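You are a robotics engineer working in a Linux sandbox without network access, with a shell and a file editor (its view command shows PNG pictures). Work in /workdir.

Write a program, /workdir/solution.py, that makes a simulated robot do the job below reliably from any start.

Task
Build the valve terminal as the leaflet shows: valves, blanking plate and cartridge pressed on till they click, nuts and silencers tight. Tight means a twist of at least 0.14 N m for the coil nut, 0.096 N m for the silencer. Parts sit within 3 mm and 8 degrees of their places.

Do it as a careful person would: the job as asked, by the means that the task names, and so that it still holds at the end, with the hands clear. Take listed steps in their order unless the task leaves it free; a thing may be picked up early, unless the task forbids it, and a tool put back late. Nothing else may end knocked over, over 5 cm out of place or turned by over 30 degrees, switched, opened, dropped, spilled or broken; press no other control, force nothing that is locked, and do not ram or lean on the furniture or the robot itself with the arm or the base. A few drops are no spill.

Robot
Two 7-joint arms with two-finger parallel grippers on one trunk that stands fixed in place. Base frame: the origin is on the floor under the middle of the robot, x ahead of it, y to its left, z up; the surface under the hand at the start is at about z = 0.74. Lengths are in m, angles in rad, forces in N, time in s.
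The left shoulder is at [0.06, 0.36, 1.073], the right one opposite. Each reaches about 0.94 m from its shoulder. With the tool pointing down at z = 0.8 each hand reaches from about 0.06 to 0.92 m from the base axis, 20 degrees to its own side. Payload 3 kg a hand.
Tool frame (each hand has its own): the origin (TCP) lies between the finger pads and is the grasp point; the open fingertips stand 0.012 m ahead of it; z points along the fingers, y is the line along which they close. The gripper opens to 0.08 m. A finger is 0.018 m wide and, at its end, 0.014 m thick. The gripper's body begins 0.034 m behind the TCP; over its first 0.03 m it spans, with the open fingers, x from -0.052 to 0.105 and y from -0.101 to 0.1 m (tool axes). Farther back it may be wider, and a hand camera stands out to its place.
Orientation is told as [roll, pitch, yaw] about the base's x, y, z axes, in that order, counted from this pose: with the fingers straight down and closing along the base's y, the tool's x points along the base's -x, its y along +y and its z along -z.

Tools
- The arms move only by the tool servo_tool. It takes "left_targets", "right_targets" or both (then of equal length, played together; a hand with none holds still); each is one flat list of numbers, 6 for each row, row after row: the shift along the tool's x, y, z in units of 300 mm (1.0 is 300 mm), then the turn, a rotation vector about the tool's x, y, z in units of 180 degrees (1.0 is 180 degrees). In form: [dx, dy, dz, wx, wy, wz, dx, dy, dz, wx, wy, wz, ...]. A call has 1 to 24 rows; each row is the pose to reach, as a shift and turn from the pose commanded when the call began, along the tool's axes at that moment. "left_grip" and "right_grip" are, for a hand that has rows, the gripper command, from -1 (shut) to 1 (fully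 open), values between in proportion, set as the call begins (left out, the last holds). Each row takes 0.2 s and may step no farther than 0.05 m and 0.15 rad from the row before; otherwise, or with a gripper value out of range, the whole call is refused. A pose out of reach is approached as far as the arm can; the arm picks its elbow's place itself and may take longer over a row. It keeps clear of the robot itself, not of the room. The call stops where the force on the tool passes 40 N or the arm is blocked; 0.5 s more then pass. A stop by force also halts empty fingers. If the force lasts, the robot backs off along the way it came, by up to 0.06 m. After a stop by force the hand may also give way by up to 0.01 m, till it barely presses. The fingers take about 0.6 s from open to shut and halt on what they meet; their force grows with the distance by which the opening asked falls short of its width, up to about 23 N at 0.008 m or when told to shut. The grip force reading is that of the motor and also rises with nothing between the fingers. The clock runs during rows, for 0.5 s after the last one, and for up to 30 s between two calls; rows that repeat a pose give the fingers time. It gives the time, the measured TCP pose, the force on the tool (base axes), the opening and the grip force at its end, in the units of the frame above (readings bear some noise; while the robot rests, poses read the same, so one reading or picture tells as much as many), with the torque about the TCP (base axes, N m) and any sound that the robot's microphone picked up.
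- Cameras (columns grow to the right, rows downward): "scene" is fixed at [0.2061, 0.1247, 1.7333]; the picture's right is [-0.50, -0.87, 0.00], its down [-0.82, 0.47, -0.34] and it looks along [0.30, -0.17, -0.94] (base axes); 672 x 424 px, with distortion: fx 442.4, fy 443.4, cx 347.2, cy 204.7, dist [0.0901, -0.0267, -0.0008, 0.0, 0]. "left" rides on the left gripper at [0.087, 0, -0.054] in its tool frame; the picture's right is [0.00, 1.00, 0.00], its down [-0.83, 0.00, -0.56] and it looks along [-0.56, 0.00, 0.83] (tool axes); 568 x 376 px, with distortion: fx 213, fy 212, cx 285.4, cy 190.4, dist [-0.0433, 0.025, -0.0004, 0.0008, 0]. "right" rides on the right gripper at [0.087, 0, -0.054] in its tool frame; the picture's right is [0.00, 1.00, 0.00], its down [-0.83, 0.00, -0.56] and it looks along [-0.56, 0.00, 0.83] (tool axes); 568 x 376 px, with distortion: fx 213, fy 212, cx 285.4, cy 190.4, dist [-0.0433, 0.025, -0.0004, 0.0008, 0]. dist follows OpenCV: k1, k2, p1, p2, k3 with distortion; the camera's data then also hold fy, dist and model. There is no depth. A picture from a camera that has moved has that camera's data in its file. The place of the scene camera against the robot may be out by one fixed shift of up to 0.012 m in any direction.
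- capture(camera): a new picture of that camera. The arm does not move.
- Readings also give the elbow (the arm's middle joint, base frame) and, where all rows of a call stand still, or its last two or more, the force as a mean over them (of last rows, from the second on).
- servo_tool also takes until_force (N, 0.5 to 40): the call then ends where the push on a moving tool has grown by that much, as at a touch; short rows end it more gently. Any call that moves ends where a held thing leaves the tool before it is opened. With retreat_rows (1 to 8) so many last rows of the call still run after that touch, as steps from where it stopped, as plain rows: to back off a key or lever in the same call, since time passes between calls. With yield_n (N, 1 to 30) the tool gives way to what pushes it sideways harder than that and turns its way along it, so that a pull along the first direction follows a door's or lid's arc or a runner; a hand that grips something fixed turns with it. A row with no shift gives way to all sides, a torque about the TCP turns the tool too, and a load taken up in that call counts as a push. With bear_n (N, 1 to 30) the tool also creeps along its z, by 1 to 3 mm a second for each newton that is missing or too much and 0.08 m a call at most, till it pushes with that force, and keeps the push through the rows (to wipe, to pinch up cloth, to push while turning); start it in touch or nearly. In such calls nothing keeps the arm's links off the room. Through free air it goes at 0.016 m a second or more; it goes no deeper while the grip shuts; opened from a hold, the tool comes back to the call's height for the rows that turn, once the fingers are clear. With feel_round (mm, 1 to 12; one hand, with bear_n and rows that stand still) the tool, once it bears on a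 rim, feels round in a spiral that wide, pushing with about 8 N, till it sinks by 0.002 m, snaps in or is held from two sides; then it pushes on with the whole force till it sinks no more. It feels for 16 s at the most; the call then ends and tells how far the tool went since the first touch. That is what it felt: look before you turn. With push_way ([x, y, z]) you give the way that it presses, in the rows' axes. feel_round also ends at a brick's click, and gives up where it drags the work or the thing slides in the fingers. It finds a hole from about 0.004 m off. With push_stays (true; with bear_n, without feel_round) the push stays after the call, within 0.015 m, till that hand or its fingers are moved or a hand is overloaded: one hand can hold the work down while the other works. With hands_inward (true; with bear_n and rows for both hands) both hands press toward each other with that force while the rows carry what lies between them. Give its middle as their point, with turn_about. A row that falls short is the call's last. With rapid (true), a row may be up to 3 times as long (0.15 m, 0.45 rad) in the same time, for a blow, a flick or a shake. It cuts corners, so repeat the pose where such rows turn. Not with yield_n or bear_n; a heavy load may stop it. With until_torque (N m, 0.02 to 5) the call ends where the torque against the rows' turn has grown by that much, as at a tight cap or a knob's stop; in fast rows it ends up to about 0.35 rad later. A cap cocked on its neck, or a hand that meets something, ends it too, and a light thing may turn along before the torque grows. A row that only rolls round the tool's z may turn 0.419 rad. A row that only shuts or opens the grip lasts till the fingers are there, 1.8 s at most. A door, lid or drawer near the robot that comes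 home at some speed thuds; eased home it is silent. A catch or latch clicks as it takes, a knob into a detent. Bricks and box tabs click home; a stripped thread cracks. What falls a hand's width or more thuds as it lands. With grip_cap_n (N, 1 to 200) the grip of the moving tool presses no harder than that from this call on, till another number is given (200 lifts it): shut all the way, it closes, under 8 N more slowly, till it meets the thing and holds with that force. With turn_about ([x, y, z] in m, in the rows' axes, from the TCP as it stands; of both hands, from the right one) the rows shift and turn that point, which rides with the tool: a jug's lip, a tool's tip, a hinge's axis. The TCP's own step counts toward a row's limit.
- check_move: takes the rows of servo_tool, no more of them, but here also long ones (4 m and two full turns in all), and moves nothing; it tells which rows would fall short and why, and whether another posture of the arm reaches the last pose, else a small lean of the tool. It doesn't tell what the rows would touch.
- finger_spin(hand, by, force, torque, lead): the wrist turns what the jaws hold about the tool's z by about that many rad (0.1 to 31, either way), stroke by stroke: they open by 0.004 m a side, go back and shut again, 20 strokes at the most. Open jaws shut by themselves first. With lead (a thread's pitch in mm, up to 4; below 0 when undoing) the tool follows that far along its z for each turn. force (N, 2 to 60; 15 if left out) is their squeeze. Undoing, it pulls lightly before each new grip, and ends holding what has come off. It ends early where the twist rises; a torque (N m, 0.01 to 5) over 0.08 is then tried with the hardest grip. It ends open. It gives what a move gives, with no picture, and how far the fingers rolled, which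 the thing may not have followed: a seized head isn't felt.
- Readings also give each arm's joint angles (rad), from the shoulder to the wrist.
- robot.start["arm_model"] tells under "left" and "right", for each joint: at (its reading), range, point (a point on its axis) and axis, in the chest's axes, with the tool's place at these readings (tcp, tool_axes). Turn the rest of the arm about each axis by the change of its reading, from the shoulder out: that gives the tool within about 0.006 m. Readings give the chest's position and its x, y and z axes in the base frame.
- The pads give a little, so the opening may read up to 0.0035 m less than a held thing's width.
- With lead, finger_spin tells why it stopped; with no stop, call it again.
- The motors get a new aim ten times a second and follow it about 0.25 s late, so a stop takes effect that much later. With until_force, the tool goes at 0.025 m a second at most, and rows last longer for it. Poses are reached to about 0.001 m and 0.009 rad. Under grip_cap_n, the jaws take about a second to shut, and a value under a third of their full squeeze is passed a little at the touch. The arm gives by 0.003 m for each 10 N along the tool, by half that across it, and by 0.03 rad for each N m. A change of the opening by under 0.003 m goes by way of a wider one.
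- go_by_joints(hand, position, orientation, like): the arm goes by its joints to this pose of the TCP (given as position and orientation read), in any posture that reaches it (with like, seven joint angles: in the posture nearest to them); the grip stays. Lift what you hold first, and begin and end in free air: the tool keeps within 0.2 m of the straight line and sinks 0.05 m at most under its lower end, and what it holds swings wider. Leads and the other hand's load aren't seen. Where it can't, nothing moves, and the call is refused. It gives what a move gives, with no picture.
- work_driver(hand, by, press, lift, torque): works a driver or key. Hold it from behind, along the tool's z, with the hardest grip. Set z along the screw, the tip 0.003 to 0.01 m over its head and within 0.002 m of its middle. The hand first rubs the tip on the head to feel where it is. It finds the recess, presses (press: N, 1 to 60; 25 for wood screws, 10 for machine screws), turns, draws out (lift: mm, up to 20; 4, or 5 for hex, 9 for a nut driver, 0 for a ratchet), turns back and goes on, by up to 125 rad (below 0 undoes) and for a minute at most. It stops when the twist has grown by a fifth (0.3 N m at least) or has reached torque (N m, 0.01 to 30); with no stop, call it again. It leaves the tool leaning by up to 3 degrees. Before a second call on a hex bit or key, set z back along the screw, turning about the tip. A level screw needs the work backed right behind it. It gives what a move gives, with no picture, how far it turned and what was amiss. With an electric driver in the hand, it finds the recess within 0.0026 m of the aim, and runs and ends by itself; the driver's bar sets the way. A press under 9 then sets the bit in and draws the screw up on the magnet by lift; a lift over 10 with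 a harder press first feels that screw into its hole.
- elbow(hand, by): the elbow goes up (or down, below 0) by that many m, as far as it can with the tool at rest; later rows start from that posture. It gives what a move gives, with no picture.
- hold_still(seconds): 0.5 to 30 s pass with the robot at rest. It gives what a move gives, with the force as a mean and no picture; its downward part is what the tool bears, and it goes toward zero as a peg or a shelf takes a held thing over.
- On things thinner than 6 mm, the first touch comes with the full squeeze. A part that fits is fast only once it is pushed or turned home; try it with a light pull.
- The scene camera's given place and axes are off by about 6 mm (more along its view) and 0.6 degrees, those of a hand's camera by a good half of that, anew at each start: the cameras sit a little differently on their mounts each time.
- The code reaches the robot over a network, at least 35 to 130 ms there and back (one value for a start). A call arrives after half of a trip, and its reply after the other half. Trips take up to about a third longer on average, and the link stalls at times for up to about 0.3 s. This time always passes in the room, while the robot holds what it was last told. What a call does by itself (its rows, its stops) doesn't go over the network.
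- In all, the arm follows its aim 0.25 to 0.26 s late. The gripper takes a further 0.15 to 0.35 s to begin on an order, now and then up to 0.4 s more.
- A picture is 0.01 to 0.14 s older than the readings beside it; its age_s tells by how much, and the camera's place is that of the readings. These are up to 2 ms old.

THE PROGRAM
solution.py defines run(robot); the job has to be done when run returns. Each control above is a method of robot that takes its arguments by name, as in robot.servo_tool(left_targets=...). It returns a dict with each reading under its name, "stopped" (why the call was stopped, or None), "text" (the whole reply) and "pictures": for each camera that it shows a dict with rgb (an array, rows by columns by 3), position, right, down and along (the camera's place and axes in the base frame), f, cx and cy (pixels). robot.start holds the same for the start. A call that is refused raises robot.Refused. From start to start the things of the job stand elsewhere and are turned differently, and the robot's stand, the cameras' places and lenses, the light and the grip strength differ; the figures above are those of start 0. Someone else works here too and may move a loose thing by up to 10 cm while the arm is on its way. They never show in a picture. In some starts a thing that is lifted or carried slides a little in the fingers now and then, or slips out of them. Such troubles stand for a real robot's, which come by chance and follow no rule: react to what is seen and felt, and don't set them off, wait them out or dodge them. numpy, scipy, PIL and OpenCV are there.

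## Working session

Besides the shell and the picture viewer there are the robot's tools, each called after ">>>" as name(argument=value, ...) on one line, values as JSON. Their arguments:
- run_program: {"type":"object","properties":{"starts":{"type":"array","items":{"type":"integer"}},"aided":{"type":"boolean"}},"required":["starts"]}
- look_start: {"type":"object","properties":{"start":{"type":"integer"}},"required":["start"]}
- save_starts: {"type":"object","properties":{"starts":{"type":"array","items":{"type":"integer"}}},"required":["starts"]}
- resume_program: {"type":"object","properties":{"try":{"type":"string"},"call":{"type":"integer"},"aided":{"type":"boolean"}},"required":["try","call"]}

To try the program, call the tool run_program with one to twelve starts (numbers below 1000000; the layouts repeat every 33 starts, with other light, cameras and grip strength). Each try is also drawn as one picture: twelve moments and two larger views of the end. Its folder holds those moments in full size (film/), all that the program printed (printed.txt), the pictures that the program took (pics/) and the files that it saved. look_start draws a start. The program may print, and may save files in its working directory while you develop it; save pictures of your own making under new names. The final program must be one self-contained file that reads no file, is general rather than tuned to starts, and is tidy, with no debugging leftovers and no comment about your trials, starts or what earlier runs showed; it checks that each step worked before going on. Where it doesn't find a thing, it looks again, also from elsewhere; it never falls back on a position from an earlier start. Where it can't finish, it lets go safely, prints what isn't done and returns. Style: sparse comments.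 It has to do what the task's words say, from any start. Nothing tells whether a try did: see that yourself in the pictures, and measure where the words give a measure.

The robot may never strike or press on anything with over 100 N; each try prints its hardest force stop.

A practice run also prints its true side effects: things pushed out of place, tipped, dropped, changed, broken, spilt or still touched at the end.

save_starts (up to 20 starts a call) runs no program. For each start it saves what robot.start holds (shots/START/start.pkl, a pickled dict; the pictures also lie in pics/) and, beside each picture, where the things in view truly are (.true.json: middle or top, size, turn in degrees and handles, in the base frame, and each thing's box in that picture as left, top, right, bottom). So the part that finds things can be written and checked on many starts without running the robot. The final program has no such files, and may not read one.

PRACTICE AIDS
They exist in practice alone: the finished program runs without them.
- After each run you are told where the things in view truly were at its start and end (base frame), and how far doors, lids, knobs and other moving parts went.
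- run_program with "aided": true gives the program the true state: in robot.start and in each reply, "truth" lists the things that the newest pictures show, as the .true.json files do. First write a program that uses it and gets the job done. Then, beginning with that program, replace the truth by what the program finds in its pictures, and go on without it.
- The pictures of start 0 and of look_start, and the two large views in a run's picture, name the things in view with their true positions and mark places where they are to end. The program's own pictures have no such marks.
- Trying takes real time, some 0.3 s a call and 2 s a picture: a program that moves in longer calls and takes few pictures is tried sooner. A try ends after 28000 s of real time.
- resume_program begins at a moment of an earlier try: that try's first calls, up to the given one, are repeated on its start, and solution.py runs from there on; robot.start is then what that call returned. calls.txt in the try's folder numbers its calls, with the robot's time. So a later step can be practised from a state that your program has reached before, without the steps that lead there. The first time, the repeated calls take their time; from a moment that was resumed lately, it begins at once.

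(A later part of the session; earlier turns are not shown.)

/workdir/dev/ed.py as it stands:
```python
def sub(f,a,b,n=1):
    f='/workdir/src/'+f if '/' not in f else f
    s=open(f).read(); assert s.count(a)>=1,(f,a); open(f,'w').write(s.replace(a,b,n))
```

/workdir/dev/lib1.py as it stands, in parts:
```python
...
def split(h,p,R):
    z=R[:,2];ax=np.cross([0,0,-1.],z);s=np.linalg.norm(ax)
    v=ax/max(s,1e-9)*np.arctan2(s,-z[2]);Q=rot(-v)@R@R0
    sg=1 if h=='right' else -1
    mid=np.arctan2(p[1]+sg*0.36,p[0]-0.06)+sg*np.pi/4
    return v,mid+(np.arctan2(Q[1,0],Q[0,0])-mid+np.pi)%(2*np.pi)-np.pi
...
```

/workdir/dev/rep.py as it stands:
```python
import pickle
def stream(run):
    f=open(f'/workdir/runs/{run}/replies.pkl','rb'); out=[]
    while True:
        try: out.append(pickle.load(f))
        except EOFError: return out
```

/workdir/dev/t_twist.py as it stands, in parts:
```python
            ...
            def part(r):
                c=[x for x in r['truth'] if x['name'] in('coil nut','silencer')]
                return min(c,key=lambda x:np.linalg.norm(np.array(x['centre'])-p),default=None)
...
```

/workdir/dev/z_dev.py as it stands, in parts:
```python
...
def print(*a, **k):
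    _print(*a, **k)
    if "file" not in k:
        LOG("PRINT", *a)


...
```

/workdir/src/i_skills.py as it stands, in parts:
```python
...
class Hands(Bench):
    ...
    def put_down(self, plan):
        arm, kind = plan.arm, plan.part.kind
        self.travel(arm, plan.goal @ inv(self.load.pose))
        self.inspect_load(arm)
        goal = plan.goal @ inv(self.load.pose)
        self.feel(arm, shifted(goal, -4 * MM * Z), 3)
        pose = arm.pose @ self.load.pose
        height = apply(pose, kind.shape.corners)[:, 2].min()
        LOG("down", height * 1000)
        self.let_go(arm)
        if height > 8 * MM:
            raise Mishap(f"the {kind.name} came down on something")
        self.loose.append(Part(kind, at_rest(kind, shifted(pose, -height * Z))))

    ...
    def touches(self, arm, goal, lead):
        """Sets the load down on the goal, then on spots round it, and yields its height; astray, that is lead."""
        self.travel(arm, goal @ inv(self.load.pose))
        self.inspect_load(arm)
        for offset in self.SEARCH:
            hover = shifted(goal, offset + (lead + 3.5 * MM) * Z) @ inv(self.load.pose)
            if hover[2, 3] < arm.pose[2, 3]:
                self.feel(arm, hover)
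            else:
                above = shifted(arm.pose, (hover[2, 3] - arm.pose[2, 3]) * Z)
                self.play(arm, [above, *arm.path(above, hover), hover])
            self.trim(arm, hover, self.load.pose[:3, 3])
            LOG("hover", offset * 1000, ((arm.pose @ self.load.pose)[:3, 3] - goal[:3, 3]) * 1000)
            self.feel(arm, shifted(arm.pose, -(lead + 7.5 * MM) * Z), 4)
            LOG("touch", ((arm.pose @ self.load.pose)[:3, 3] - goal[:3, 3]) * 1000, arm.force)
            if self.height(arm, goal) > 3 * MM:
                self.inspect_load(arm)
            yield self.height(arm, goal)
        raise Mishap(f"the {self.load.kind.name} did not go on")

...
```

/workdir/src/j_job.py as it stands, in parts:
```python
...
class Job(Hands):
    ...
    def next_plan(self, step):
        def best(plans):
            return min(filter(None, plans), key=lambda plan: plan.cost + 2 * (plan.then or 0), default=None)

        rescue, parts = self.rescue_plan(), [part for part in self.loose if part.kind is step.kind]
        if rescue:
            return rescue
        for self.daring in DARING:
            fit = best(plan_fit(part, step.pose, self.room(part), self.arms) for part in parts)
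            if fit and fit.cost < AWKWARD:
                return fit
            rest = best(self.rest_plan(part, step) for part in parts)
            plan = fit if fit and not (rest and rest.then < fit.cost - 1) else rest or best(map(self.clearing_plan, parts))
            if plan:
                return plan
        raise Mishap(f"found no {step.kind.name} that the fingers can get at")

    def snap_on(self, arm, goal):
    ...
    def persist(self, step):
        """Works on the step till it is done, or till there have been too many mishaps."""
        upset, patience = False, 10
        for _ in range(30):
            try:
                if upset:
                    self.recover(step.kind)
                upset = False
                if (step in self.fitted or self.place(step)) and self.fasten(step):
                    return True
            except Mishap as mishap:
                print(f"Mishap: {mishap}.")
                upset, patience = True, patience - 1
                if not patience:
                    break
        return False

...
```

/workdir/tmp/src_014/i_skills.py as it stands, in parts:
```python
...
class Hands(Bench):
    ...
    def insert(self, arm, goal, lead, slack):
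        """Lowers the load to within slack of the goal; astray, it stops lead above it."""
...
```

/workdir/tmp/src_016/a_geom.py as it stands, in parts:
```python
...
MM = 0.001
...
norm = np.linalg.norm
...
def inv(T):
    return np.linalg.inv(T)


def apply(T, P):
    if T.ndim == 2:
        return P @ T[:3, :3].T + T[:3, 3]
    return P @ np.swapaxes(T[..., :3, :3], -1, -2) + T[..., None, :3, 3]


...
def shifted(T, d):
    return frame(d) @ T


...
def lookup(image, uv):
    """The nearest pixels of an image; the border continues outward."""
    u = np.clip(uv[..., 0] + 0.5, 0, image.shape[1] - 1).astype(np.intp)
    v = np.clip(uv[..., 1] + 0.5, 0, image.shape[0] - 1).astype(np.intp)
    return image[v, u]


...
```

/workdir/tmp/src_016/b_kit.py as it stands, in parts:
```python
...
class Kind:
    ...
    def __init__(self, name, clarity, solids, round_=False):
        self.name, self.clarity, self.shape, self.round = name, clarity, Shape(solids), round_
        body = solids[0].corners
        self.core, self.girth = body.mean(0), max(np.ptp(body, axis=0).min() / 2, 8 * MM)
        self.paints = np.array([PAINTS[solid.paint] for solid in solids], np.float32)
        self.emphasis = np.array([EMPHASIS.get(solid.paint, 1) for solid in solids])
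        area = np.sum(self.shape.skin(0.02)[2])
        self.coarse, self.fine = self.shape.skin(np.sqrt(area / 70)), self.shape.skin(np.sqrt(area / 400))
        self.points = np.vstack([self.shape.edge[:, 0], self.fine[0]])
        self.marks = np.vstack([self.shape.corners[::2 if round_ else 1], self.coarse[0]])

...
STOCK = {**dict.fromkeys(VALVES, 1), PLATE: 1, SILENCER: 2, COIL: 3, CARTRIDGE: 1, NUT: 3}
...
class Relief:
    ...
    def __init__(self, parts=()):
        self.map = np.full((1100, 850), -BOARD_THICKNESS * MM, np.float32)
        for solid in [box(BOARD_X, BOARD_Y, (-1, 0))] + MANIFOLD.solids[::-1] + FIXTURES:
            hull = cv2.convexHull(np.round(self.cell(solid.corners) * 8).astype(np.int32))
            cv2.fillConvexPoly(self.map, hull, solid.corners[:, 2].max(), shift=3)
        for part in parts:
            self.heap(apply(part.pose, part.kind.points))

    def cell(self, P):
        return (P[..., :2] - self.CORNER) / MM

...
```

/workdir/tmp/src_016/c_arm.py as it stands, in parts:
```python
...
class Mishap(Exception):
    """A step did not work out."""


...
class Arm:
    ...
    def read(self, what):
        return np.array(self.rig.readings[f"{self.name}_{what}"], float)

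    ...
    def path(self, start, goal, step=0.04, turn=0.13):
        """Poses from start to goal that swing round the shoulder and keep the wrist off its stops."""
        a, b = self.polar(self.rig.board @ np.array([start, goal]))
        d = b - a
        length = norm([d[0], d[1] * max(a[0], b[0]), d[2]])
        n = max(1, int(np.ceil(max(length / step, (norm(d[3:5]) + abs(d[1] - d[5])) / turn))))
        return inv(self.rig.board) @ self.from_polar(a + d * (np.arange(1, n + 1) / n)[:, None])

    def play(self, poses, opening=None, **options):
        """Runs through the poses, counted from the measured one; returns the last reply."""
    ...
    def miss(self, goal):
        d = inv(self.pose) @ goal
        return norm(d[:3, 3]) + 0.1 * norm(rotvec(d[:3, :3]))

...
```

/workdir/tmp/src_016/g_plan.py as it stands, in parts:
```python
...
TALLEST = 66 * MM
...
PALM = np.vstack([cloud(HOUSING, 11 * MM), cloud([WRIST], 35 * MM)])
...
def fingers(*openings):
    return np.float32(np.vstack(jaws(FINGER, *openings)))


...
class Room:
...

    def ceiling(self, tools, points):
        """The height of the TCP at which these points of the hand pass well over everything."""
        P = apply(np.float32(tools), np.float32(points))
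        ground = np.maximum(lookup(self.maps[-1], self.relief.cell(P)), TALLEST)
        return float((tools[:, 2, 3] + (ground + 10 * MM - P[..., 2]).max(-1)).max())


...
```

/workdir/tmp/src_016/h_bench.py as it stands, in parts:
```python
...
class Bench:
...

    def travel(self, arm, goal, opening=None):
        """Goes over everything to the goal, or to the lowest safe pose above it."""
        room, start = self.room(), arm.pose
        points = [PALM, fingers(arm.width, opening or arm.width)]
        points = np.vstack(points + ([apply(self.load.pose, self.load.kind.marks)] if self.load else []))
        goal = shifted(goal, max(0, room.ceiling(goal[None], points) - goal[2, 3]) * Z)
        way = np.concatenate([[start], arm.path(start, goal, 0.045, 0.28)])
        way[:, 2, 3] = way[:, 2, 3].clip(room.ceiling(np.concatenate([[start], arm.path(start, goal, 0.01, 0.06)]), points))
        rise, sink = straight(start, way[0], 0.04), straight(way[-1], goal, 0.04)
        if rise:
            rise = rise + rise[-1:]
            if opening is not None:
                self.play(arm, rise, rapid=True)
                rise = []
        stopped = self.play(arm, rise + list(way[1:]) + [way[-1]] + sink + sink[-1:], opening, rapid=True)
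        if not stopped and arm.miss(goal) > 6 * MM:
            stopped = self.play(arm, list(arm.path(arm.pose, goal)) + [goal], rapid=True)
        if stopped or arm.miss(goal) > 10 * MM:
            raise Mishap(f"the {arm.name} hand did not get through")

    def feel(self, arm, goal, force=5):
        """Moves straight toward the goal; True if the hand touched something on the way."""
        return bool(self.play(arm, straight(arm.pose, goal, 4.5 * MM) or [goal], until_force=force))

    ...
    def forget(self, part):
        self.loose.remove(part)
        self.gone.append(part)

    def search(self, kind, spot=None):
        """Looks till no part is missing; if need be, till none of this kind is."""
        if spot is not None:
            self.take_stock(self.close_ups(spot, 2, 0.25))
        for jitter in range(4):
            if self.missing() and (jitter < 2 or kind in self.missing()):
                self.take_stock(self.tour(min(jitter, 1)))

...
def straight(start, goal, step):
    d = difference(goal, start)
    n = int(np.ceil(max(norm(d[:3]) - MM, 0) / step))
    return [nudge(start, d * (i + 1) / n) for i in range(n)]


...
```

```bash
cd /workdir && cp -r src tmp/src_020 && python3 - <<'EOF'
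exec(open('dev/ed.py').read())
sub('g_plan.py','''    def ceiling(self, tools, points):
        """The height of the TCP at which these points of the hand pass well over everything."""
        P = apply(np.float32(tools), np.float32(points))
        ground = np.maximum(lookup(self.maps[-1], self.relief.cell(P)), TALLEST)
        return float((tools[:, 2, 3] + (ground + 10 * MM - P[..., 2]).max(-1)).max())
''','''    def ceilings(self, tools, points, unseen=TALLEST):
        """The heights of the TCP at which these points of the hand pass well over everything, and over unseen things that high."""
        P = apply(np.float32(tools), np.float32(points))
        ground = np.maximum(lookup(self.maps[-1], self.relief.cell(P)), unseen)
        return tools[:, 2, 3] + (ground + 10 * MM - P[..., 2]).max(-1)
''')
f='h_bench.py'
s=open('src/'+f).read()
a=s.index('    def travel(self, arm'); b=s.index('    def feel(self, arm')
s=s[:a]+'''    def follow(self, arm, poses, opening=None, **options):
        """Runs through the poses, and sees that the hand gets to the last."""
        goal = poses[-1]
        stopped = self.play(arm, poses + [goal], opening, **options)
        if not stopped and arm.miss(goal) > 6 * MM:
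            stopped = self.play(arm, list(arm.path(arm.pose, goal)) + [goal], **options)
        if stopped or arm.miss(goal) > 10 * MM:
            raise Mishap(f"the {arm.name} hand did not get through")

    def travel(self, arm, goal, opening=None):
        """Takes the empty hand over everything to the goal, or to the lowest safe pose above it."""
        room, start = self.room(), arm.pose
        points = np.vstack([PALM, fingers(arm.width, opening or arm.width)])
        goal = shifted(goal, max(0, room.ceilings(goal[None], points)[0] - goal[2, 3]) * Z)
        way = np.concatenate([[start], arm.path(start, goal, 0.045, 0.28)])
        way[:, 2, 3] = way[:, 2, 3].clip(room.ceilings(np.concatenate([[start], arm.path(start, goal, 0.01, 0.06)]), points).max())
        rise = straight(start, way[0], 0.04)
        if rise and opening is not None:
            self.play(arm, rise + rise[-1:], rapid=True)
            rise = straight(arm.pose, way[0], 0.04)
        self.follow(arm, rise + rise[-1:] + list(way[1:]) + [way[-1]] + straight(way[-1], goal, 0.04), opening, rapid=True)

    def carry(self, arm, goal):
        """Takes the load to above the goal: slowly, and low, most of all near the table's edge, so that it would not fall far."""
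        points = np.vstack([PALM, fingers(arm.width), apply(self.load.pose, self.load.kind.marks)])
        way = np.concatenate([[arm.pose], arm.path(arm.pose, goal @ inv(self.load.pose), 0.01, 0.06)])
        tallest = max(kind.size for kind, n in STOCK.items() if sum(part.kind is kind for part in self.fitted) < n)
        heights = self.room().ceilings(way, points, np.minimum(tallest, way[:, :1, 3] + 0.17))
        heights[0] = max(heights[0], way[0, 2, 3])
        k = np.arange(len(way))
        way[:, 2, 3] = (heights - 0.01 * (abs(k - k[:, None]) - 2).clip(0)).max(1)
        rise, sink = straight(arm.pose, way[0], 0.02), straight(way[-1], shifted(way[-1], (heights[-1] - way[-1, 2, 3]) * Z), 0.02)
        self.follow(arm, rise + [way[0]] + list(way[1:-1][1::2]) + [way[-1]] + sink)

'''+s[b:]
open('src/'+f,'w').write(s)
sub('b_kit.py','''        self.paints = np.array(''','''        self.size = np.ptp(self.shape.corners, axis=0).max()
        self.paints = np.array(''')
f='i_skills.py'
sub(f,'''        self.travel(arm, plan.goal @ inv(self.load.pose))
''','''        self.carry(arm, plan.goal)
''')
sub(f,'''        self.travel(arm, goal @ inv(self.load.pose))
''','''        self.carry(arm, goal)
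''')
sub('c_arm.py','''    """A step did not work out."""
''','''    """A step did not work out. Its weight is how much of the patience for that step it uses up."""

    def __init__(self, message, weight=1):
        super().__init__(message)
        self.weight = weight
''')
f='j_job.py'
sub(f,'''        raise Mishap(f"found no {step.kind.name} that the fingers can get at")
''','''        for part in parts:
            self.forget(part)
        raise Mishap(f"found no {step.kind.name} that the fingers can get at", 2 if parts else 5)
''')
sub(f,'''        upset, patience = False, 10
        for _ in range(30):''','''        upset, patience = False, 14
        for _ in range(40):''')
sub(f,'''                upset, patience = True, patience - 1
                if not patience:''','''                upset, patience = True, patience - mishap.weight
                if patience <= 0:''')
EOF
grep -n "ceiling\|\.travel(" src/*.py | cut -c1-170; dev/build.sh && timeout 300 python3 dev/t_fake.py | tail -2
```

```text
src/g_plan.py:91:    def ceilings(self, tools, points, unseen=TALLEST):
src/h_bench.py:61:                self.travel(other, other.berth)
src/h_bench.py:81:        goal = shifted(goal, max(0, room.ceilings(goal[None], points)[0] - goal[2, 3]) * Z)
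src/h_bench.py:83:        way[:, 2, 3] = way[:, 2, 3].clip(room.ceilings(np.concatenate([[start], arm.path(start, goal, 0.01, 0.06)]), points).max())
src/h_bench.py:95:        heights = self.room().ceilings(way, points, np.minimum(tallest, way[:, :1, 3] + 0.17))
src/h_bench.py:122:            self.travel(arm, tools[costs.argmin()], 0.08)
src/i_skills.py:56:        self.travel(arm, shifted(pick, slant), plan.width + SPARE)
src/i_skills.py:185:        self.travel(arm, tool, 0.0)
src/i_skills.py:225:            self.travel(arm, tool, width + SPARE)
src/j_job.py:189:            self.travel(arm, arm.berth)
1888 solution.py
The valve terminal is built.
474 calls 90.629091476
```

>>> run_program(starts=[24,30,13,26,19,15,3,5,8,14], aided=true)

```text
start 24: the program ran to its end; ended at 1116 s after 632 calls; force stops 0; side effects: none; picture: runs/021_start24/film.png
truly, at the start (base frame, m): solenoid coil middle [0.802, -0.289, 0.764], turned -55.0 degrees; solenoid coil middle [0.571, -0.269, 0.764], turned 11.0 degrees; solenoid coil middle [0.591, -0.02, 0.764], turned 61.0 degrees; red valve middle [0.5, 0.049, 0.781], turned -98.0 degrees; yellow valve middle [0.499, -0.159, 0.781], turned -149.0 degrees; green valve middle [0.689, 0.116, 0.781], turned 77.0 degrees; coil nut middle [0.779, -0.163, 0.754], turned -151.0 degrees; coil nut middle [0.734, -0.303, 0.754], turned -45.0 degrees; coil nut middle [0.486, 0.168, 0.751], turned 90.0 degrees; blanking plate middle [0.476, -0.038, 0.754], turned -53.0 degrees; silencer middle [0.468, -0.109, 0.759], turned -12.0 degrees; silencer middle [0.666, -0.279, 0.766], turned 130.0 degrees; supply cartridge middle [0.504, -0.265, 0.763], turned 149.0 degrees; valve kit board middle [0.656,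 -0.09, 0.748], turned -90.0 degrees; valve manifold middle [0.691, -0.09, 0.77], turned -90.0 degrees; folded lab shirt middle [0.655, -0.544, 0.769], turned -89.0 degrees
truly, at the end (base frame, m): solenoid coil middle [0.726, -0.116, 0.826], turned -92.0 degrees; solenoid coil middle [0.726, -0.015, 0.826], turned -91.0 degrees; solenoid coil middle [0.726, -0.066, 0.826], turned -91.0 degrees; red valve middle [0.713, -0.015, 0.819], turned -92.0 degrees; yellow valve middle [0.713, -0.065, 0.819], turned -92.0 degrees; green valve middle [0.713, -0.115, 0.819], turned -92.0 degrees; coil nut middle [0.719, -0.065, 0.848], turned 42.0 degrees; coil nut middle [0.719, -0.015, 0.848], turned 33.0 degrees; coil nut middle [0.719, -0.115, 0.848], turned 80.0 degrees; blanking plate middle [0.713, -0.165, 0.795], turned -90.0 degrees; silencer middle [0.658, -0.028, 0.798], turned -87.0 degrees; silencer middle [0.658, -0.152, 0.798], turned 61.0 degrees; supply cartridge middle [0.658, -0.09, 0.795], turned 159.0 degrees; lab shirt middle [0.607, 0.391, 0.79]; folded lab shirt middle [0.655, -0.544, 0.769], turned -89.0 degrees; wash basket middle [0.721, 0.385, 0.77], turned 90.0 degrees
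The valve terminal is built.
sim 1116 s, cpu 112 s, 632 calls

start 30: the program ran to its end; ended at 1302 s after 730 calls; force stops 0; side effects: none; picture: runs/021_start30/film.png
truly, at the start (base frame, m): solenoid coil middle [0.843, -0.112, 0.764], turned -139.0 degrees; solenoid coil middle [0.685, -0.175, 0.764], turned -99.0 degrees; solenoid coil middle [0.749, -0.214, 0.764], turned -5.0 degrees; red valve middle [0.493, 0.031, 0.753], turned 9.0 degrees; yellow valve middle [0.764, 0.27, 0.781], turned 39.0 degrees; green valve middle [0.848, 0.259, 0.781], turned 76.0 degrees; coil nut middle [0.689, 0.278, 0.754], turned -22.0 degrees; coil nut middle [0.845, 0.209, 0.754], turned 161.0 degrees; coil nut middle [0.704, 0.162, 0.754], turned -91.0 degrees; blanking plate middle [0.607, 0.123, 0.756], turned 102.0 degrees; silencer middle [0.524, 0.285, 0.759], turned 140.0 degrees; silencer middle [0.634, -0.078, 0.766], turned -125.0 degrees; supply cartridge middle [0.813, -0.19, 0.763], turned -136.0 degrees; lab shirt middle [0.657, 0.491, 0.79]; wash basket middle [0.771, 0.485, 0.77], turned 90.0 degrees; lab shirt middle [0.877, 0.491, 0.79]
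truly, at the end (base frame, m): solenoid coil middle [0.776, 0.084, 0.826], turned -93.0 degrees; solenoid coil middle [0.776, 0.034, 0.826], turned -93.0 degrees; solenoid coil middle [0.776, -0.016, 0.826], turned -92.0 degrees; red valve middle [0.763, 0.085, 0.819], turned -92.0 degrees; yellow valve middle [0.763, 0.035, 0.819], turned -92.0 degrees; green valve middle [0.763, -0.015, 0.819], turned -92.0 degrees; coil nut middle [0.769, 0.034, 0.848], turned -49.0 degrees; coil nut middle [0.769, -0.016, 0.848], turned -167.0 degrees; coil nut middle [0.769, 0.084, 0.848], turned 61.0 degrees; blanking plate middle [0.763, -0.065, 0.795], turned -90.0 degrees; silencer middle [0.708, 0.072, 0.798], turned 133.0 degrees; silencer middle [0.708, -0.052, 0.798], turned 121.0 degrees; supply cartridge middle [0.708, 0.01, 0.795], turned -122.0 degrees; lab shirt middle [0.657, 0.491, 0.79]; folded lab shirt middle [0.705, -0.444, 0.769], turned -89.0 degrees; folded lab shirt middle [0.722, -0.439, 0.749], turned -91.0 degrees
Mishap: the silencer slipped out of the fingers.
The valve terminal is built.
sim 1302 s, cpu 123 s, 730 calls

start 13: the program ran to its end; ended at 1362 s after 771 calls; force stops 1, the hardest at 40 N; side effects: none; picture: runs/021_start13/film.png
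truly, at the start (base frame, m): solenoid coil middle [0.465, -0.132, 0.764], turned -7.0 degrees; solenoid coil middle [0.547, -0.166, 0.764], turned -19.0 degrees; solenoid coil middle [0.484, -0.205, 0.764], turned 155.0 degrees; red valve middle [0.428, 0.077, 0.778], turned 130.0 degrees; yellow valve middle [0.738, 0.111, 0.781], turned 150.0 degrees; green valve middle [0.428, 0.136, 0.778], turned 72.0 degrees; coil nut middle [0.593, 0.301, 0.75], turned -133.0 degrees; coil nut middle [0.53, -0.069, 0.754], turned -158.0 degrees; coil nut middle [0.417, -0.089, 0.746], turned -105.0 degrees; blanking plate middle [0.493, 0.27, 0.756], turned 6.0 degrees; silencer middle [0.537, 0.257, 0.766], turned 30.0 degrees; silencer middle [0.767, 0.013, 0.766], turned 91.0 degrees; supply cartridge middle [0.433, -0.211, 0.756], turned -122.0 degrees; valve manifold middle [0.641, 0.01, 0.77], turned -90.0 degrees; folded lab shirt middle [0.605, -0.444, 0.769], turned -89.0 degrees; valve kit board middle [0.606, 0.01, 0.748], turned -90.0 degrees
truly, at the end (base frame, m): solenoid coil middle [0.676, 0.084, 0.826], turned -94.0 degrees; solenoid coil middle [0.676, 0.035, 0.826], turned -93.0 degrees; solenoid coil middle [0.676, -0.015, 0.826], turned -94.0 degrees; red valve middle [0.663, 0.085, 0.819], turned -92.0 degrees; yellow valve middle [0.663, 0.035, 0.819], turned -92.0 degrees; green valve middle [0.663, -0.015, 0.819], turned -92.0 degrees; coil nut middle [0.669, -0.015, 0.848], turned -5.0 degrees; coil nut middle [0.669, 0.035, 0.848], turned -68.0 degrees; coil nut middle [0.669, 0.085, 0.848], turned -73.0 degrees; blanking plate middle [0.663, -0.065, 0.795], turned -90.0 degrees; silencer middle [0.608, -0.052, 0.798], turned 92.0 degrees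; silencer middle [0.608, 0.072, 0.798], turned -88.0 degrees; supply cartridge middle [0.608, 0.01, 0.795], turned -146.0 degrees; lab shirt middle [0.557, 0.491, 0.79]; folded lab shirt middle [0.605, -0.444, 0.769], turned -89.0 degrees; lab shirt middle [0.777, 0.492, 0.79]
Mishap: the yellow valve slipped out of the fingers.
Mishap: the blanking plate slipped out of the fingers.
The valve terminal is built.
sim 1362 s, cpu 166 s, 771 calls

start 26: the program ran to its end; ended at 1576 s after 851 calls; force stops 0; side effects: none; picture: runs/021_start26/film.png
truly, at the start (base frame, m): solenoid coil middle [0.725, -0.252, 0.764], turned 172.0 degrees; solenoid coil middle [0.564, -0.136, 0.764], turned -85.0 degrees; solenoid coil middle [0.52, -0.006, 0.764], turned 164.0 degrees; red valve middle [0.527, 0.253, 0.778], turned 141.0 degrees; yellow valve middle [0.505, 0.127, 0.781], turned -164.0 degrees; green valve middle [0.657, 0.263, 0.775], turned 101.0 degrees; coil nut middle [0.574, 0.071, 0.754], turned -73.0 degrees; coil nut middle [0.492, -0.219, 0.754], turned 97.0 degrees; coil nut middle [0.467, 0.231, 0.746], turned 116.0 degrees; blanking plate middle [0.767, 0.19, 0.756], turned 107.0 degrees; silencer middle [0.79, 0.099, 0.766], turned -10.0 degrees; silencer middle [0.598, -0.273, 0.766], turned 170.0 degrees; supply cartridge middle [0.638, 0.107, 0.763], turned 4.0 degrees; valve manifold middle [0.691, -0.04, 0.77], turned -90.0 degrees; valve kit board middle [0.656, -0.04, 0.748], turned -90.0 degrees; lab shirt middle [0.607, 0.442, 0.789]
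truly, at the end (base frame, m): solenoid coil middle [0.725, -0.065, 0.826], turned -93.0 degrees; solenoid coil middle [0.726, 0.034, 0.826], turned -91.0 degrees; solenoid coil middle [0.726, -0.015, 0.826], turned -94.0 degrees; red valve middle [0.713, 0.035, 0.819], turned -92.0 degrees; yellow valve middle [0.713, -0.015, 0.819], turned -92.0 degrees; green valve middle [0.713, -0.065, 0.819], turned -92.0 degrees; coil nut middle [0.719, -0.015, 0.848], turned -171.0 degrees; coil nut middle [0.719, 0.035, 0.848], turned -83.0 degrees; coil nut middle [0.719, -0.065, 0.848], turned -65.0 degrees; blanking plate middle [0.713, -0.115, 0.795], turned -90.0 degrees; silencer middle [0.658, 0.022, 0.798], turned -13.0 degrees; silencer middle [0.658, -0.102, 0.798], turned 62.0 degrees; supply cartridge middle [0.658, -0.04, 0.795], turned -4.0 degrees; lab shirt middle [0.607, 0.442, 0.789]; folded lab shirt middle [0.655, -0.494, 0.769], turned -89.0 degrees; folded lab shirt middle [0.672, -0.489, 0.749], turned -91.0 degrees
Mishap: something is in the way to the red valve.
Mishap: the red valve slipped out of the fingers.
Mishap: found no red valve that the fingers can get at.
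Mishap: the yellow valve slipped out of the fingers.
Mishap: the silencer slipped out of the fingers.
The valve terminal is built.
sim 1576 s, cpu 251 s, 851 calls

start 19: the program ran to its end; ended at 1264 s after 673 calls; force stops 0; side effects: none; picture: runs/021_start19/film.png
truly, at the start (base frame, m): solenoid coil middle [0.602, -0.351, 0.764], turned -112.0 degrees; solenoid coil middle [0.826, -0.381, 0.764], turned 102.0 degrees; solenoid coil middle [0.598, -0.293, 0.764], turned -162.0 degrees; red valve middle [0.513, 0.101, 0.775], turned 24.0 degrees; yellow valve middle [0.572, -0.061, 0.781], turned -170.0 degrees; green valve middle [0.861, -0.094, 0.781], turned 10.0 degrees; coil nut middle [0.534, -0.196, 0.751], turned 33.0 degrees; coil nut middle [0.853, -0.011, 0.754], turned -168.0 degrees; coil nut middle [0.841, -0.226, 0.754], turned -3.0 degrees; blanking plate middle [0.741, 0.064, 0.756], turned -77.0 degrees; silencer middle [0.582, -0.207, 0.766], turned 130.0 degrees; silencer middle [0.523, -0.355, 0.759], turned -65.0 degrees; supply cartridge middle [0.675, -0.314, 0.763], turned -76.0 degrees; lab shirt middle [0.657, 0.341, 0.79]; valve kit board middle [0.706, -0.14, 0.748], turned -90.0 degrees; valve manifold middle [0.741, -0.14, 0.77], turned -90.0 degrees
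truly, at the end (base frame, m): solenoid coil middle [0.776, -0.116, 0.826], turned -92.0 degrees; solenoid coil middle [0.776, -0.165, 0.826], turned -93.0 degrees; solenoid coil middle [0.776, -0.064, 0.826], turned -88.0 degrees; red valve middle [0.763, -0.065, 0.819], turned -88.0 degrees; yellow valve middle [0.763, -0.115, 0.819], turned -92.0 degrees; green valve middle [0.763, -0.165, 0.819], turned -92.0 degrees; coil nut middle [0.769, -0.165, 0.848], turned 51.0 degrees; coil nut middle [0.769, -0.064, 0.848], turned 149.0 degrees; coil nut middle [0.769, -0.115, 0.848], turned 36.0 degrees; blanking plate middle [0.763, -0.215, 0.795], turned -91.0 degrees; silencer middle [0.708, -0.202, 0.798], turned 14.0 degrees; silencer middle [0.708, -0.078, 0.798], turned -33.0 degrees; supply cartridge middle [0.708, -0.14, 0.795], turned -57.0 degrees; lab shirt middle [0.657, 0.341, 0.79]; folded lab shirt middle [0.705, -0.594, 0.769], turned -89.0 degrees; wash basket middle [0.771, 0.335, 0.77], turned 90.0 degrees
Mishap: the red valve slipped out of the fingers.
The valve terminal is built.
sim 1264 s, cpu 167 s, 673 calls

start 15: the program ran to its end; ended at 1133 s after 664 calls; force stops 0; side effects: none; picture: runs/021_start15/film.png
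truly, at the start (base frame, m): solenoid coil middle [0.696, -0.173, 0.764], turned -62.0 degrees; solenoid coil middle [0.446, -0.165, 0.764], turned 153.0 degrees; solenoid coil middle [0.557, -0.276, 0.764], turned 40.0 degrees; red valve middle [0.468, -0.098, 0.781], turned -88.0 degrees; yellow valve middle [0.398, 0.059, 0.781], turned -76.0 degrees; green valve middle [0.696, -0.046, 0.781], turned 80.0 degrees; coil nut middle [0.393, -0.077, 0.754], turned 138.0 degrees; coil nut middle [0.442, -0.03, 0.754], turned 83.0 degrees; coil nut middle [0.382, -0.322, 0.75], turned -81.0 degrees; blanking plate middle [0.535, 0.096, 0.756], turned -70.0 degrees; silencer middle [0.49, 0.209, 0.759], turned 162.0 degrees; silencer middle [0.699, -0.318, 0.766], turned -21.0 degrees; supply cartridge middle [0.364, -0.018, 0.756], turned 97.0 degrees; valve manifold middle [0.591, -0.09, 0.77], turned -90.0 degrees; valve kit board middle [0.556, -0.09, 0.748], turned -90.0 degrees; folded lab shirt middle [0.555, -0.544, 0.769], turned -89.0 degrees
truly, at the end (base frame, m): solenoid coil middle [0.626, -0.115, 0.826], turned -92.0 degrees; solenoid coil middle [0.626, -0.016, 0.826], turned -91.0 degrees; solenoid coil middle [0.626, -0.065, 0.826], turned -91.0 degrees; red valve middle [0.613, -0.015, 0.819], turned -91.0 degrees; yellow valve middle [0.613, -0.065, 0.819], turned -92.0 degrees; green valve middle [0.613, -0.115, 0.819], turned -92.0 degrees; coil nut middle [0.619, -0.015, 0.848], turned -7.0 degrees; coil nut middle [0.619, -0.065, 0.848], turned -41.0 degrees; coil nut middle [0.619, -0.115, 0.848], turned 177.0 degrees; blanking plate middle [0.613, -0.165, 0.795], turned -90.0 degrees; silencer middle [0.558, -0.152, 0.798], turned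 139.0 degrees; silencer middle [0.558, -0.028, 0.798], turned 3.0 degrees; supply cartridge middle [0.558, -0.09, 0.795], turned 79.0 degrees; lab shirt middle [0.727, 0.392, 0.79]; lab shirt middle [0.507, 0.391, 0.79]; folded lab shirt middle [0.555, -0.544, 0.769], turned -89.0 degrees
Mishap: the fingers missed the coil nut.
The valve terminal is built.
sim 1133 s, cpu 128 s, 664 calls

start 3: the program ran to its end; ended at 1150 s after 682 calls; force stops 0; side effects: none; picture: runs/021_start3/film.png
truly, at the start (base frame, m): solenoid coil middle [0.738, -0.269, 0.764], turned 159.0 degrees; solenoid coil middle [0.644, -0.231, 0.764], turned -21.0 degrees; solenoid coil middle [0.459, -0.099, 0.753], turned 84.0 degrees; red valve middle [0.499, 0.11, 0.781], turned -46.0 degrees; yellow valve middle [0.786, -0.016, 0.781], turned 11.0 degrees; green valve middle [0.772, 0.214, 0.781], turned -108.0 degrees; coil nut middle [0.687, 0.234, 0.754], turned -57.0 degrees; coil nut middle [0.661, 0.174, 0.754], turned 87.0 degrees; coil nut middle [0.586, -0.087, 0.754], turned -36.0 degrees; blanking plate middle [0.524, 0.186, 0.756], turned -145.0 degrees; silencer middle [0.575, 0.127, 0.766], turned -6.0 degrees; silencer middle [0.793, -0.153, 0.766], turned 51.0 degrees; supply cartridge middle [0.514, -0.168, 0.763], turned -144.0 degrees; lab shirt middle [0.607, 0.441, 0.79]; valve manifold middle [0.691, -0.04, 0.77], turned -90.0 degrees; valve kit board middle [0.656, -0.04, 0.748], turned -90.0 degrees
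truly, at the end (base frame, m): solenoid coil middle [0.726, -0.016, 0.826], turned -92.0 degrees; solenoid coil middle [0.726, 0.035, 0.826], turned -92.0 degrees; solenoid coil middle [0.726, -0.065, 0.826], turned -91.0 degrees; red valve middle [0.713, 0.035, 0.819], turned -92.0 degrees; yellow valve middle [0.713, -0.015, 0.819], turned -92.0 degrees; green valve middle [0.713, -0.065, 0.819], turned -92.0 degrees; coil nut middle [0.719, -0.065, 0.848], turned -109.0 degrees; coil nut middle [0.719, -0.015, 0.848], turned -47.0 degrees; coil nut middle [0.719, 0.035, 0.848], turned 175.0 degrees; blanking plate middle [0.713, -0.115, 0.795], turned -91.0 degrees; silencer middle [0.658, 0.022, 0.798], turned 8.0 degrees; silencer middle [0.658, -0.102, 0.798], turned 56.0 degrees; supply cartridge middle [0.658, -0.04, 0.795], turned -136.0 degrees; lab shirt middle [0.607, 0.441, 0.79]; folded lab shirt middle [0.655, -0.494, 0.769], turned -89.0 degrees; folded lab shirt middle [0.672, -0.489, 0.749], turned -91.0 degrees
Mishap: the coil nut slipped out of the fingers.
The valve terminal is built.
sim 1150 s, cpu 111 s, 682 calls

start 5: the program ran to its end; ended at 1754 s after 923 calls; force stops 0; side effects: none; picture: runs/021_start5/film.png
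truly, at the start (base frame, m): solenoid coil middle [0.855, -0.314, 0.764], turned 143.0 degrees; solenoid coil middle [0.678, -0.327, 0.764], turned 40.0 degrees; solenoid coil middle [0.854, -0.088, 0.764], turned -134.0 degrees; red valve middle [0.585, -0.122, 0.781], turned -17.0 degrees; yellow valve middle [0.665, 0.203, 0.778], turned 152.0 degrees; green valve middle [0.85, 0.09, 0.781], turned 110.0 degrees; coil nut middle [0.773, 0.13, 0.754], turned 131.0 degrees; coil nut middle [0.528, 0.087, 0.746], turned 47.0 degrees; coil nut middle [0.563, -0.265, 0.754], turned 46.0 degrees; blanking plate middle [0.574, 0.025, 0.756], turned -94.0 degrees; silencer middle [0.833, 0.046, 0.766], turned -95.0 degrees; silencer middle [0.654, -0.196, 0.766], turned -54.0 degrees; supply cartridge middle [0.527, -0.179, 0.756], turned 73.0 degrees; lab shirt middle [0.657, 0.391, 0.79]; valve kit board middle [0.706, -0.09, 0.748], turned -90.0 degrees; valve manifold middle [0.741, -0.09, 0.77], turned -90.0 degrees
truly, at the end (base frame, m): solenoid coil middle [0.776, -0.066, 0.826], turned -93.0 degrees; solenoid coil middle [0.775, -0.115, 0.826], turned -93.0 degrees; solenoid coil middle [0.776, -0.015, 0.826], turned -91.0 degrees; red valve middle [0.763, -0.015, 0.819], turned -92.0 degrees; yellow valve middle [0.763, -0.065, 0.819], turned -92.0 degrees; green valve middle [0.763, -0.115, 0.819], turned -92.0 degrees; coil nut middle [0.769, -0.065, 0.848], turned 81.0 degrees; coil nut middle [0.769, -0.115, 0.848], turned 60.0 degrees; coil nut middle [0.769, -0.015, 0.848], turned -73.0 degrees; blanking plate middle [0.763, -0.165, 0.795], turned -90.0 degrees; silencer middle [0.708, -0.152, 0.798], turned -55.0 degrees; silencer middle [0.708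, -0.028, 0.798], turned -69.0 degrees; supply cartridge middle [0.708, -0.09, 0.795], turned 79.0 degrees; lab shirt middle [0.657, 0.391, 0.79]; folded lab shirt middle [0.705, -0.544, 0.769], turned -89.0 degrees; folded lab shirt middle [0.722, -0.539, 0.749], turned -91.0 degrees
Mishap: the green valve slipped out of the fingers.
Mishap: the coil slipped out of the fingers.
Mishap: the coil slipped out of the fingers.
Mishap: the coil slipped out of the fingers.
Mishap: the coil slipped out of the fingers.
Mishap: the coil nut slipped out of the fingers.
Mishap: the silencer slipped out of the fingers.
Mishap: the silencer slipped out of the fingers.
Mishap: the silencer came down on something.
The valve terminal is built.
sim 1754 s, cpu 243 s, 923 calls

start 8: the program ran to its end; ended at 1565 s after 832 calls; force stops 0; side effects: none; picture: runs/021_start8/film.png
truly, at the start (base frame, m): solenoid coil middle [0.668, -0.155, 0.764], turned -90.0 degrees; solenoid coil middle [0.905, -0.219, 0.764], turned 159.0 degrees; solenoid coil middle [0.6, 0.044, 0.764], turned -46.0 degrees; red valve middle [0.681, 0.272, 0.781], turned -153.0 degrees; yellow valve middle [0.638, -0.091, 0.781], turned 27.0 degrees; green valve middle [0.796, 0.282, 0.781], turned 94.0 degrees; coil nut middle [0.752, -0.173, 0.754], turned 148.0 degrees; coil nut middle [0.706, -0.021, 0.754], turned 157.0 degrees; coil nut middle [0.598, -0.174, 0.754], turned -30.0 degrees; blanking plate middle [0.605, 0.147, 0.756], turned -95.0 degrees; silencer middle [0.569, 0.303, 0.759], turned -119.0 degrees; silencer middle [0.596, -0.219, 0.766], turned -126.0 degrees; supply cartridge middle [0.714, -0.209, 0.763], turned -14.0 degrees; folded lab shirt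 middle [0.755, -0.444, 0.769], turned -89.0 degrees; folded lab shirt middle [0.772, -0.439, 0.749], turned -91.0 degrees; valve manifold middle [0.791, 0.01, 0.77], turned -90.0 degrees
truly, at the end (base frame, m): solenoid coil middle [0.826, 0.035, 0.826], turned -91.0 degrees; solenoid coil middle [0.826, -0.015, 0.826], turned -91.0 degrees; solenoid coil middle [0.826, 0.085, 0.826], turned -91.0 degrees; red valve middle [0.813, 0.085, 0.819], turned -90.0 degrees; yellow valve middle [0.813, 0.035, 0.819], turned -92.0 degrees; green valve middle [0.813, -0.015, 0.819], turned -91.0 degrees; coil nut middle [0.819, -0.015, 0.848], turned -75.0 degrees; coil nut middle [0.819, 0.085, 0.848], turned -168.0 degrees; coil nut middle [0.819, 0.035, 0.848], turned 32.0 degrees; blanking plate middle [0.813, -0.065, 0.795], turned -90.0 degrees; silencer middle [0.758, 0.072, 0.798], turned -140.0 degrees; silencer middle [0.758, -0.052, 0.798], turned 92.0 degrees; supply cartridge middle [0.758, 0.01, 0.795], turned 22.0 degrees; lab shirt middle [0.707, 0.491, 0.79]; folded lab shirt middle [0.755, -0.444, 0.769], turned -89.0 degrees; folded lab shirt middle [0.772, -0.439, 0.749], turned -91.0 degrees
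The valve terminal is built.
sim 1565 s, cpu 130 s, 832 calls

start 14: the program ran to its end; ended at 1438 s after 862 calls; force stops 0; side effects: none; picture: runs/021_start14/film.png
truly, at the start (base frame, m): solenoid coil middle [0.527, 0.052, 0.764], turned -91.0 degrees; solenoid coil middle [0.661, -0.172, 0.764], turned 37.0 degrees; solenoid coil middle [0.807, -0.067, 0.764], turned -166.0 degrees; red valve middle [0.472, 0.099, 0.773], turned -169.0 degrees; yellow valve middle [0.708, 0.363, 0.775], turned -86.0 degrees; green valve middle [0.547, 0.31, 0.781], turned 0.0 degrees; coil nut middle [0.501, 0.192, 0.754], turned 123.0 degrees; coil nut middle [0.779, -0.011, 0.754], turned 151.0 degrees; coil nut middle [0.642, 0.317, 0.754], turned -162.0 degrees; blanking plate middle [0.803, 0.303, 0.756], turned -65.0 degrees; silencer middle [0.57, -0.007, 0.766], turned -56.0 degrees; silencer middle [0.51, -0.058, 0.766], turned -119.0 degrees; supply cartridge middle [0.704, -0.094, 0.763], turned -117.0 degrees; lab shirt middle [0.607, 0.541, 0.79]; valve manifold middle [0.691, 0.06, 0.77], turned -90.0 degrees; valve kit board middle [0.656, 0.06, 0.748], turned -90.0 degrees
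truly, at the end (base frame, m): solenoid coil middle [0.726, 0.135, 0.826], turned -93.0 degrees; solenoid coil middle [0.726, 0.035, 0.826], turned -92.0 degrees; solenoid coil middle [0.726, 0.085, 0.826], turned -93.0 degrees; red valve middle [0.713, 0.135, 0.819], turned -92.0 degrees; yellow valve middle [0.713, 0.085, 0.819], turned -91.0 degrees; green valve middle [0.713, 0.035, 0.819], turned -92.0 degrees; coil nut middle [0.719, 0.135, 0.848], turned -160.0 degrees; coil nut middle [0.719, 0.085, 0.848], turned -56.0 degrees; coil nut middle [0.719, 0.035, 0.848], turned -172.0 degrees; blanking plate middle [0.713, -0.015, 0.795], turned -90.0 degrees; silencer middle [0.658, -0.002, 0.798], turned 169.0 degrees; silencer middle [0.658, 0.122, 0.798], turned -99.0 degrees; supply cartridge middle [0.658, 0.06, 0.795], turned -114.0 degrees; lab shirt middle [0.607, 0.541, 0.79]; folded lab shirt middle [0.655, -0.394, 0.769], turned -89.0 degrees; folded lab shirt middle [0.672, -0.389, 0.749], turned -91.0 degrees
Mishap: the fingers missed the coil nut.
The valve terminal is built.
sim 1438 s, cpu 162 s, 862 calls
```

```bash
cd /workdir; cat > dev/t_tight.py <<'EOF'
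import sys,re
for run in sys.argv[1:]:
    print('==',run); line='';on=False;n=0
    for l in open(f'/workdir/runs/{run}/log.txt'):
        w=l.split()
        if len(w)<3: continue
        if 'screwed' in l: on=True; line='%s S%s:'%(w[0],w[3]); y0=y=None; n=0; last=None; continue
        if on and w[2]=='roll':
            m=re.search(r'\] (-?[\d.]+) \d+ (?:yaw (-?\d+))?',l)
            y=int(m[2] or 0); y0=y if y0 is None else y0
            if last and int(w[0])-last>1: line+=' |'
            line+=' %d'%round(float(m[1])*100); n+=1; last=int(w[0])
        elif on and w[2]=='heard:': line+=' '+w[3]
        elif on and w[2]=='tight': print(line[:200], w[3], 'adv(%d)'%((y0-y+180)%360-180)); on=False
EOF
python3 dev/t_tight.py 021_start19 021_start8 021_start13; python3 - <<'EOF'
import sys; sys.path.insert(0,'dev')
from rep import stream
import numpy as np
S=stream('021_start19'); last=None
for i,x in enumerate(S[1:],1):
    T=x[2].get('truth') or []
    v=[t for t in T if t['name']=='red valve' and t['centre'][2]>.815]; n=[t for t in T if t['name']=='coil nut' and abs(t['centre'][1]+.065)<.004 and t['centre'][2]>.84]
    if v and n and n[0]['centre'][2]<.8495:
        cur=(v[0]['yaw'],n[0]['yaw'],n[0]['centre'][2])
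        if cur!=last: print(i,cur,end='; ')
        last=cur
EOF
```

```text
== 021_start19
267 S6.01: 17 24 22 7 22 29 25 True adv(11)
345 S6.01: 16 17 26 33 34 32 24 True adv(18)
431 S6.02: 10 17 20 14 26 32 22 True adv(15)
575 S3.04: 18 14 23 36 25 29 20 True adv(7)
651 S2.97: 12 12 20 13 25 20 27 True adv(7)
== 021_start8
266 S6.03: 14 18 16 17 11 17 28 21 15 14 9 22 True adv(13)
398 S6.14: 16 16 10 16 15 20 11 22 26 21 True adv(3)
551 S6.15: snap 18 16 25 14 9 10 18 13 8 15 28 19 9 12 | 16 21 True adv(3)
723 S2.99: 8 12 15 16 17 12 20 True adv(0)
810 S2.97: 19 14 18 14 13 6 15 20 True adv(5)
== 021_start13
243 S6.02: 5 11 20 21 9 8 5 11 14 9 7 17 20 True adv(8)
321 S6.01: 2 14 7 9 12 13 12 15 8 17 20 15 8 4 snap | 13 14 12 7 0 6 12 9 7 10 13 14 8 3 pop | 15 14 19 True adv(16)
437 S6.02: 8 14 17 20 7 8 9 13 15 8 8 11 19 7 | 12 13 15 23 True adv(6)
617 S3.00: 8 7 14 13 15 17 14 17 9 12 18 True adv(15)
752 S2.98: 9 18 12 12 6 7 19 19 True adv(6)
262 (-92.0, -31.0, 0.849); 267 (-88.0, 165.0, 0.848); 271 (-88.0, 160.0, 0.848); 272 (-88.0, 155.0, 0.848); 273 (-88.0, 153.0, 0.848); 276 (-88.0, 151.0, 0.848); 277 (-88.0, 149.0, 0.848); 
```

```bash
cd /workdir && cat > dev/t_total.py <<'EOF'
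import sys,re; sys.path.insert(0,'/workdir/dev')
from rep import stream
import numpy as np
out={'coil nut':[],'silencer':[]}
for run in sys.argv[1:]:
    S=stream(run); L=[l.split() for l in open(f'/workdir/runs/{run}/log.txt')]; raw=open(f'/workdir/runs/{run}/log.txt').read().splitlines()
    for w,l in zip(L,raw):
        if len(w)<3: continue
        if w[2]=='plan': kind='coil nut' if 'coil nut' in l else 'silencer'
        if w[2]=='grip': f=float(w[5])
        if w[2]=='touch': t=int(w[0])
        if w[2]=='tight':
            n=int(w[0]); h='left' if 'left_targets' in S[n][1] else 'right'; p=np.array(S[n][2][h+'_position'])
            def near(i,test): return min((x for x in S[i][2]['truth'] if test(x['name'])),key=lambda x:np.linalg.norm((np.array(x['centre'])-p)[:2]))['yaw']
            a=near(t,lambda s:s==kind)-near(n+1,lambda s:s==kind)
            if kind=='coil nut': a-=near(t,lambda s:s.endswith('valve'))-near(n+1,lambda s:s.endswith('valve'))
            top=[float(x) for x in re.search(r'\[(.*)\]',l)[1].split()]
            out[kind].append((round(f),round((a+180)%360-180),round(100*np.mean(top[-3:])),int(w[4])))
for k,v in out.items():
    print(k)
    for f in sorted({x[0]//3*3 for x in v}): print(' grip',f,' '.join('%d°/%d(%d)'%x[1:] for x in v if x[0]//3*3==f))
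EOF
python3 dev/t_total.py $(ls runs | grep -E '^02[01]')
```

```text
coil nut
 grip 18 13°/20(13)
 grip 21 15°/21(27) 16°/18(38) 13°/20(23) 15°/19(23) 14°/20(26) 15°/18(28) 14°/16(38) 15°/18(38) 14°/16(38) 14°/19(30) 14°/17(33) 15°/17(32) 14°/19(31) 14°/21(18) 14°/18(33) 14°/18(33) 13°/19(25)
 grip 24 16°/22(21) 16°/22(23) 16°/20(18)
 grip 27 17°/21(22) 15°/22(7) 16°/22(19)
 grip 30 17°/22(15) 18°/22(13) 18°/24(12) 18°/23(10) 18°/25(16)
 grip 33 19°/25(8) 20°/23(18) 18°/25(7) 19°/26(8) 18°/25(7) 19°/24(7) 19°/25(9) 19°/24(7) 18°/22(7) 17°/25(11)
 grip 36 18°/22(12) 18°/25(7) 17°/22(7) 18°/21(13) 18°/22(13) 16°/23(13) 17°/25(7) 19°/23(18) 18°/24(13) 18°/24(16) 18°/21(13) 17°/25(16)
 grip 39 18°/24(7) 21°/26(7) 19°/23(7) 22°/26(11) 18°/26(8) 20°/28(11) 20°/27(7) 22°/27(7) 19°/27(7) 17°/27(9) 18°/24(7) 20°/26(13)
 grip 42 22°/26(7) 24°/33(7) 22°/27(7)
silencer
 grip 18 0°/18(7) 1°/19(8)
 grip 21 1°/17(16) 0°/18(10) 1°/17(9) 0°/16(19) -1°/16(16) -2°/14(24) 0°/16(16) 0°/17(11) 0°/15(21)
 grip 24 0°/16(30) 0°/20(10) 0°/16(7)
 grip 27 0°/17(21) 0°/18(7)
 grip 30 0°/17(7) 0°/18(7) 0°/19(8)
 grip 33 0°/21(9) 1°/21(7) 0°/19(7) 0°/20(7) 0°/20(7) 0°/18(10)
 grip 36 0°/23(8) 0°/21(7) 1°/19(11) 0°/18(8) -1°/19(9) 1°/17(7) 0°/21(8)
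 grip 39 0°/19(7) 0°/25(7) 1°/21(7) 1°/21(7) 0°/28(7) 0°/28(7) 0°/20(7) -1°/22(10)
 grip 42 0°/30(7) 0°/24(7)
```

```bash
cd /workdir && cat > dev/t_curve.py <<'EOF'
import sys,re,collections; sys.path.insert(0,'/workdir/dev')
from rep import stream
import numpy as np
out={'coil nut':collections.defaultdict(list),'silencer':collections.defaultdict(list)}
for run in sys.argv[1:]:
    S=stream(run); raw=open(f'/workdir/runs/{run}/log.txt').read().splitlines(); on=False
    for l in raw:
        w=l.split()
        if len(w)<3: continue
        if w[2]=='plan': kind='coil nut' if 'coil nut' in l else 'silencer'
        if w[2]=='touch': t=int(w[0])
        if w[2]=='screwed': on=True; prev=None
        if w[2]=='tight': on=False
        if on and w[2]=='roll':
            n=int(w[0]); h='left' if 'left_targets' in S[n][1] else 'right'; p=np.array(S[n][2][h+'_position'])
            def near(i,test): return min((x for x in S[i][2]['truth'] if test(x['name'])),key=lambda x:np.linalg.norm((np.array(x['centre'])-p)[:2]))['yaw']
            def ang(n):
                a=near(t,lambda s:s==kind)-near(n,lambda s:s==kind)
                if kind=='coil nut': a-=near(t,lambda s:s.endswith('valve'))-near(n,lambda s:s.endswith('valve'))
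                return round((a+180)%360-180)
            a=ang(n); out[kind][a//2*2].append((S[n][2][h+'_ft_torque'][2],a-ang(n-1)))
for k,v in out.items():
    print(k)
    for a in sorted(v):
        x=np.array(v[a]); m=x[x[:,1]>=2,0]
        if len(x)>3: print('  %3d n=%3d p50 %.2f p90 %.2f | advancing n=%2d mean %.3f'%(a,len(x),*np.percentile(x[:,0],[50,90]),len(m),m.mean() if len(m) else 0))
EOF
python3 dev/t_curve.py $(ls runs | grep -E '^02[01]')
```

```text
coil nut
   -2 n=  4 p50 0.06 p90 0.07 | advancing n= 0 mean 0.000
    0 n=  6 p50 0.07 p90 0.08 | advancing n= 2 mean 0.065
    2 n= 12 p50 0.09 p90 0.13 | advancing n= 6 mean 0.108
    4 n= 29 p50 0.08 p90 0.13 | advancing n= 8 mean 0.099
    6 n= 41 p50 0.10 p90 0.15 | advancing n=20 mean 0.108
    8 n= 54 p50 0.11 p90 0.15 | advancing n=28 mean 0.120
   10 n= 90 p50 0.13 p90 0.19 | advancing n=38 mean 0.159
   12 n=281 p50 0.11 p90 0.18 | advancing n=35 mean 0.179
   14 n=271 p50 0.14 p90 0.21 | advancing n=34 mean 0.203
   16 n=148 p50 0.16 p90 0.26 | advancing n=31 mean 0.235
   18 n= 93 p50 0.18 p90 0.27 | advancing n=15 mean 0.249
   20 n= 21 p50 0.16 p90 0.29 | advancing n= 4 mean 0.260
   22 n=  8 p50 0.23 p90 0.28 | advancing n= 3 mean 0.270
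silencer
  -16 n=  4 p50 0.07 p90 0.09 | advancing n= 4 mean 0.068
  -12 n=  6 p50 0.12 p90 0.15 | advancing n= 4 mean 0.115
  -10 n= 11 p50 0.12 p90 0.14 | advancing n= 7 mean 0.126
   -8 n= 24 p50 0.12 p90 0.18 | advancing n=15 mean 0.139
   -6 n= 42 p50 0.10 p90 0.16 | advancing n=15 mean 0.131
   -4 n= 26 p50 0.11 p90 0.16 | advancing n=11 mean 0.145
   -2 n= 37 p50 0.14 p90 0.20 | advancing n=21 mean 0.146
    0 n=280 p50 0.13 p90 0.22 | advancing n=31 mean 0.167
```

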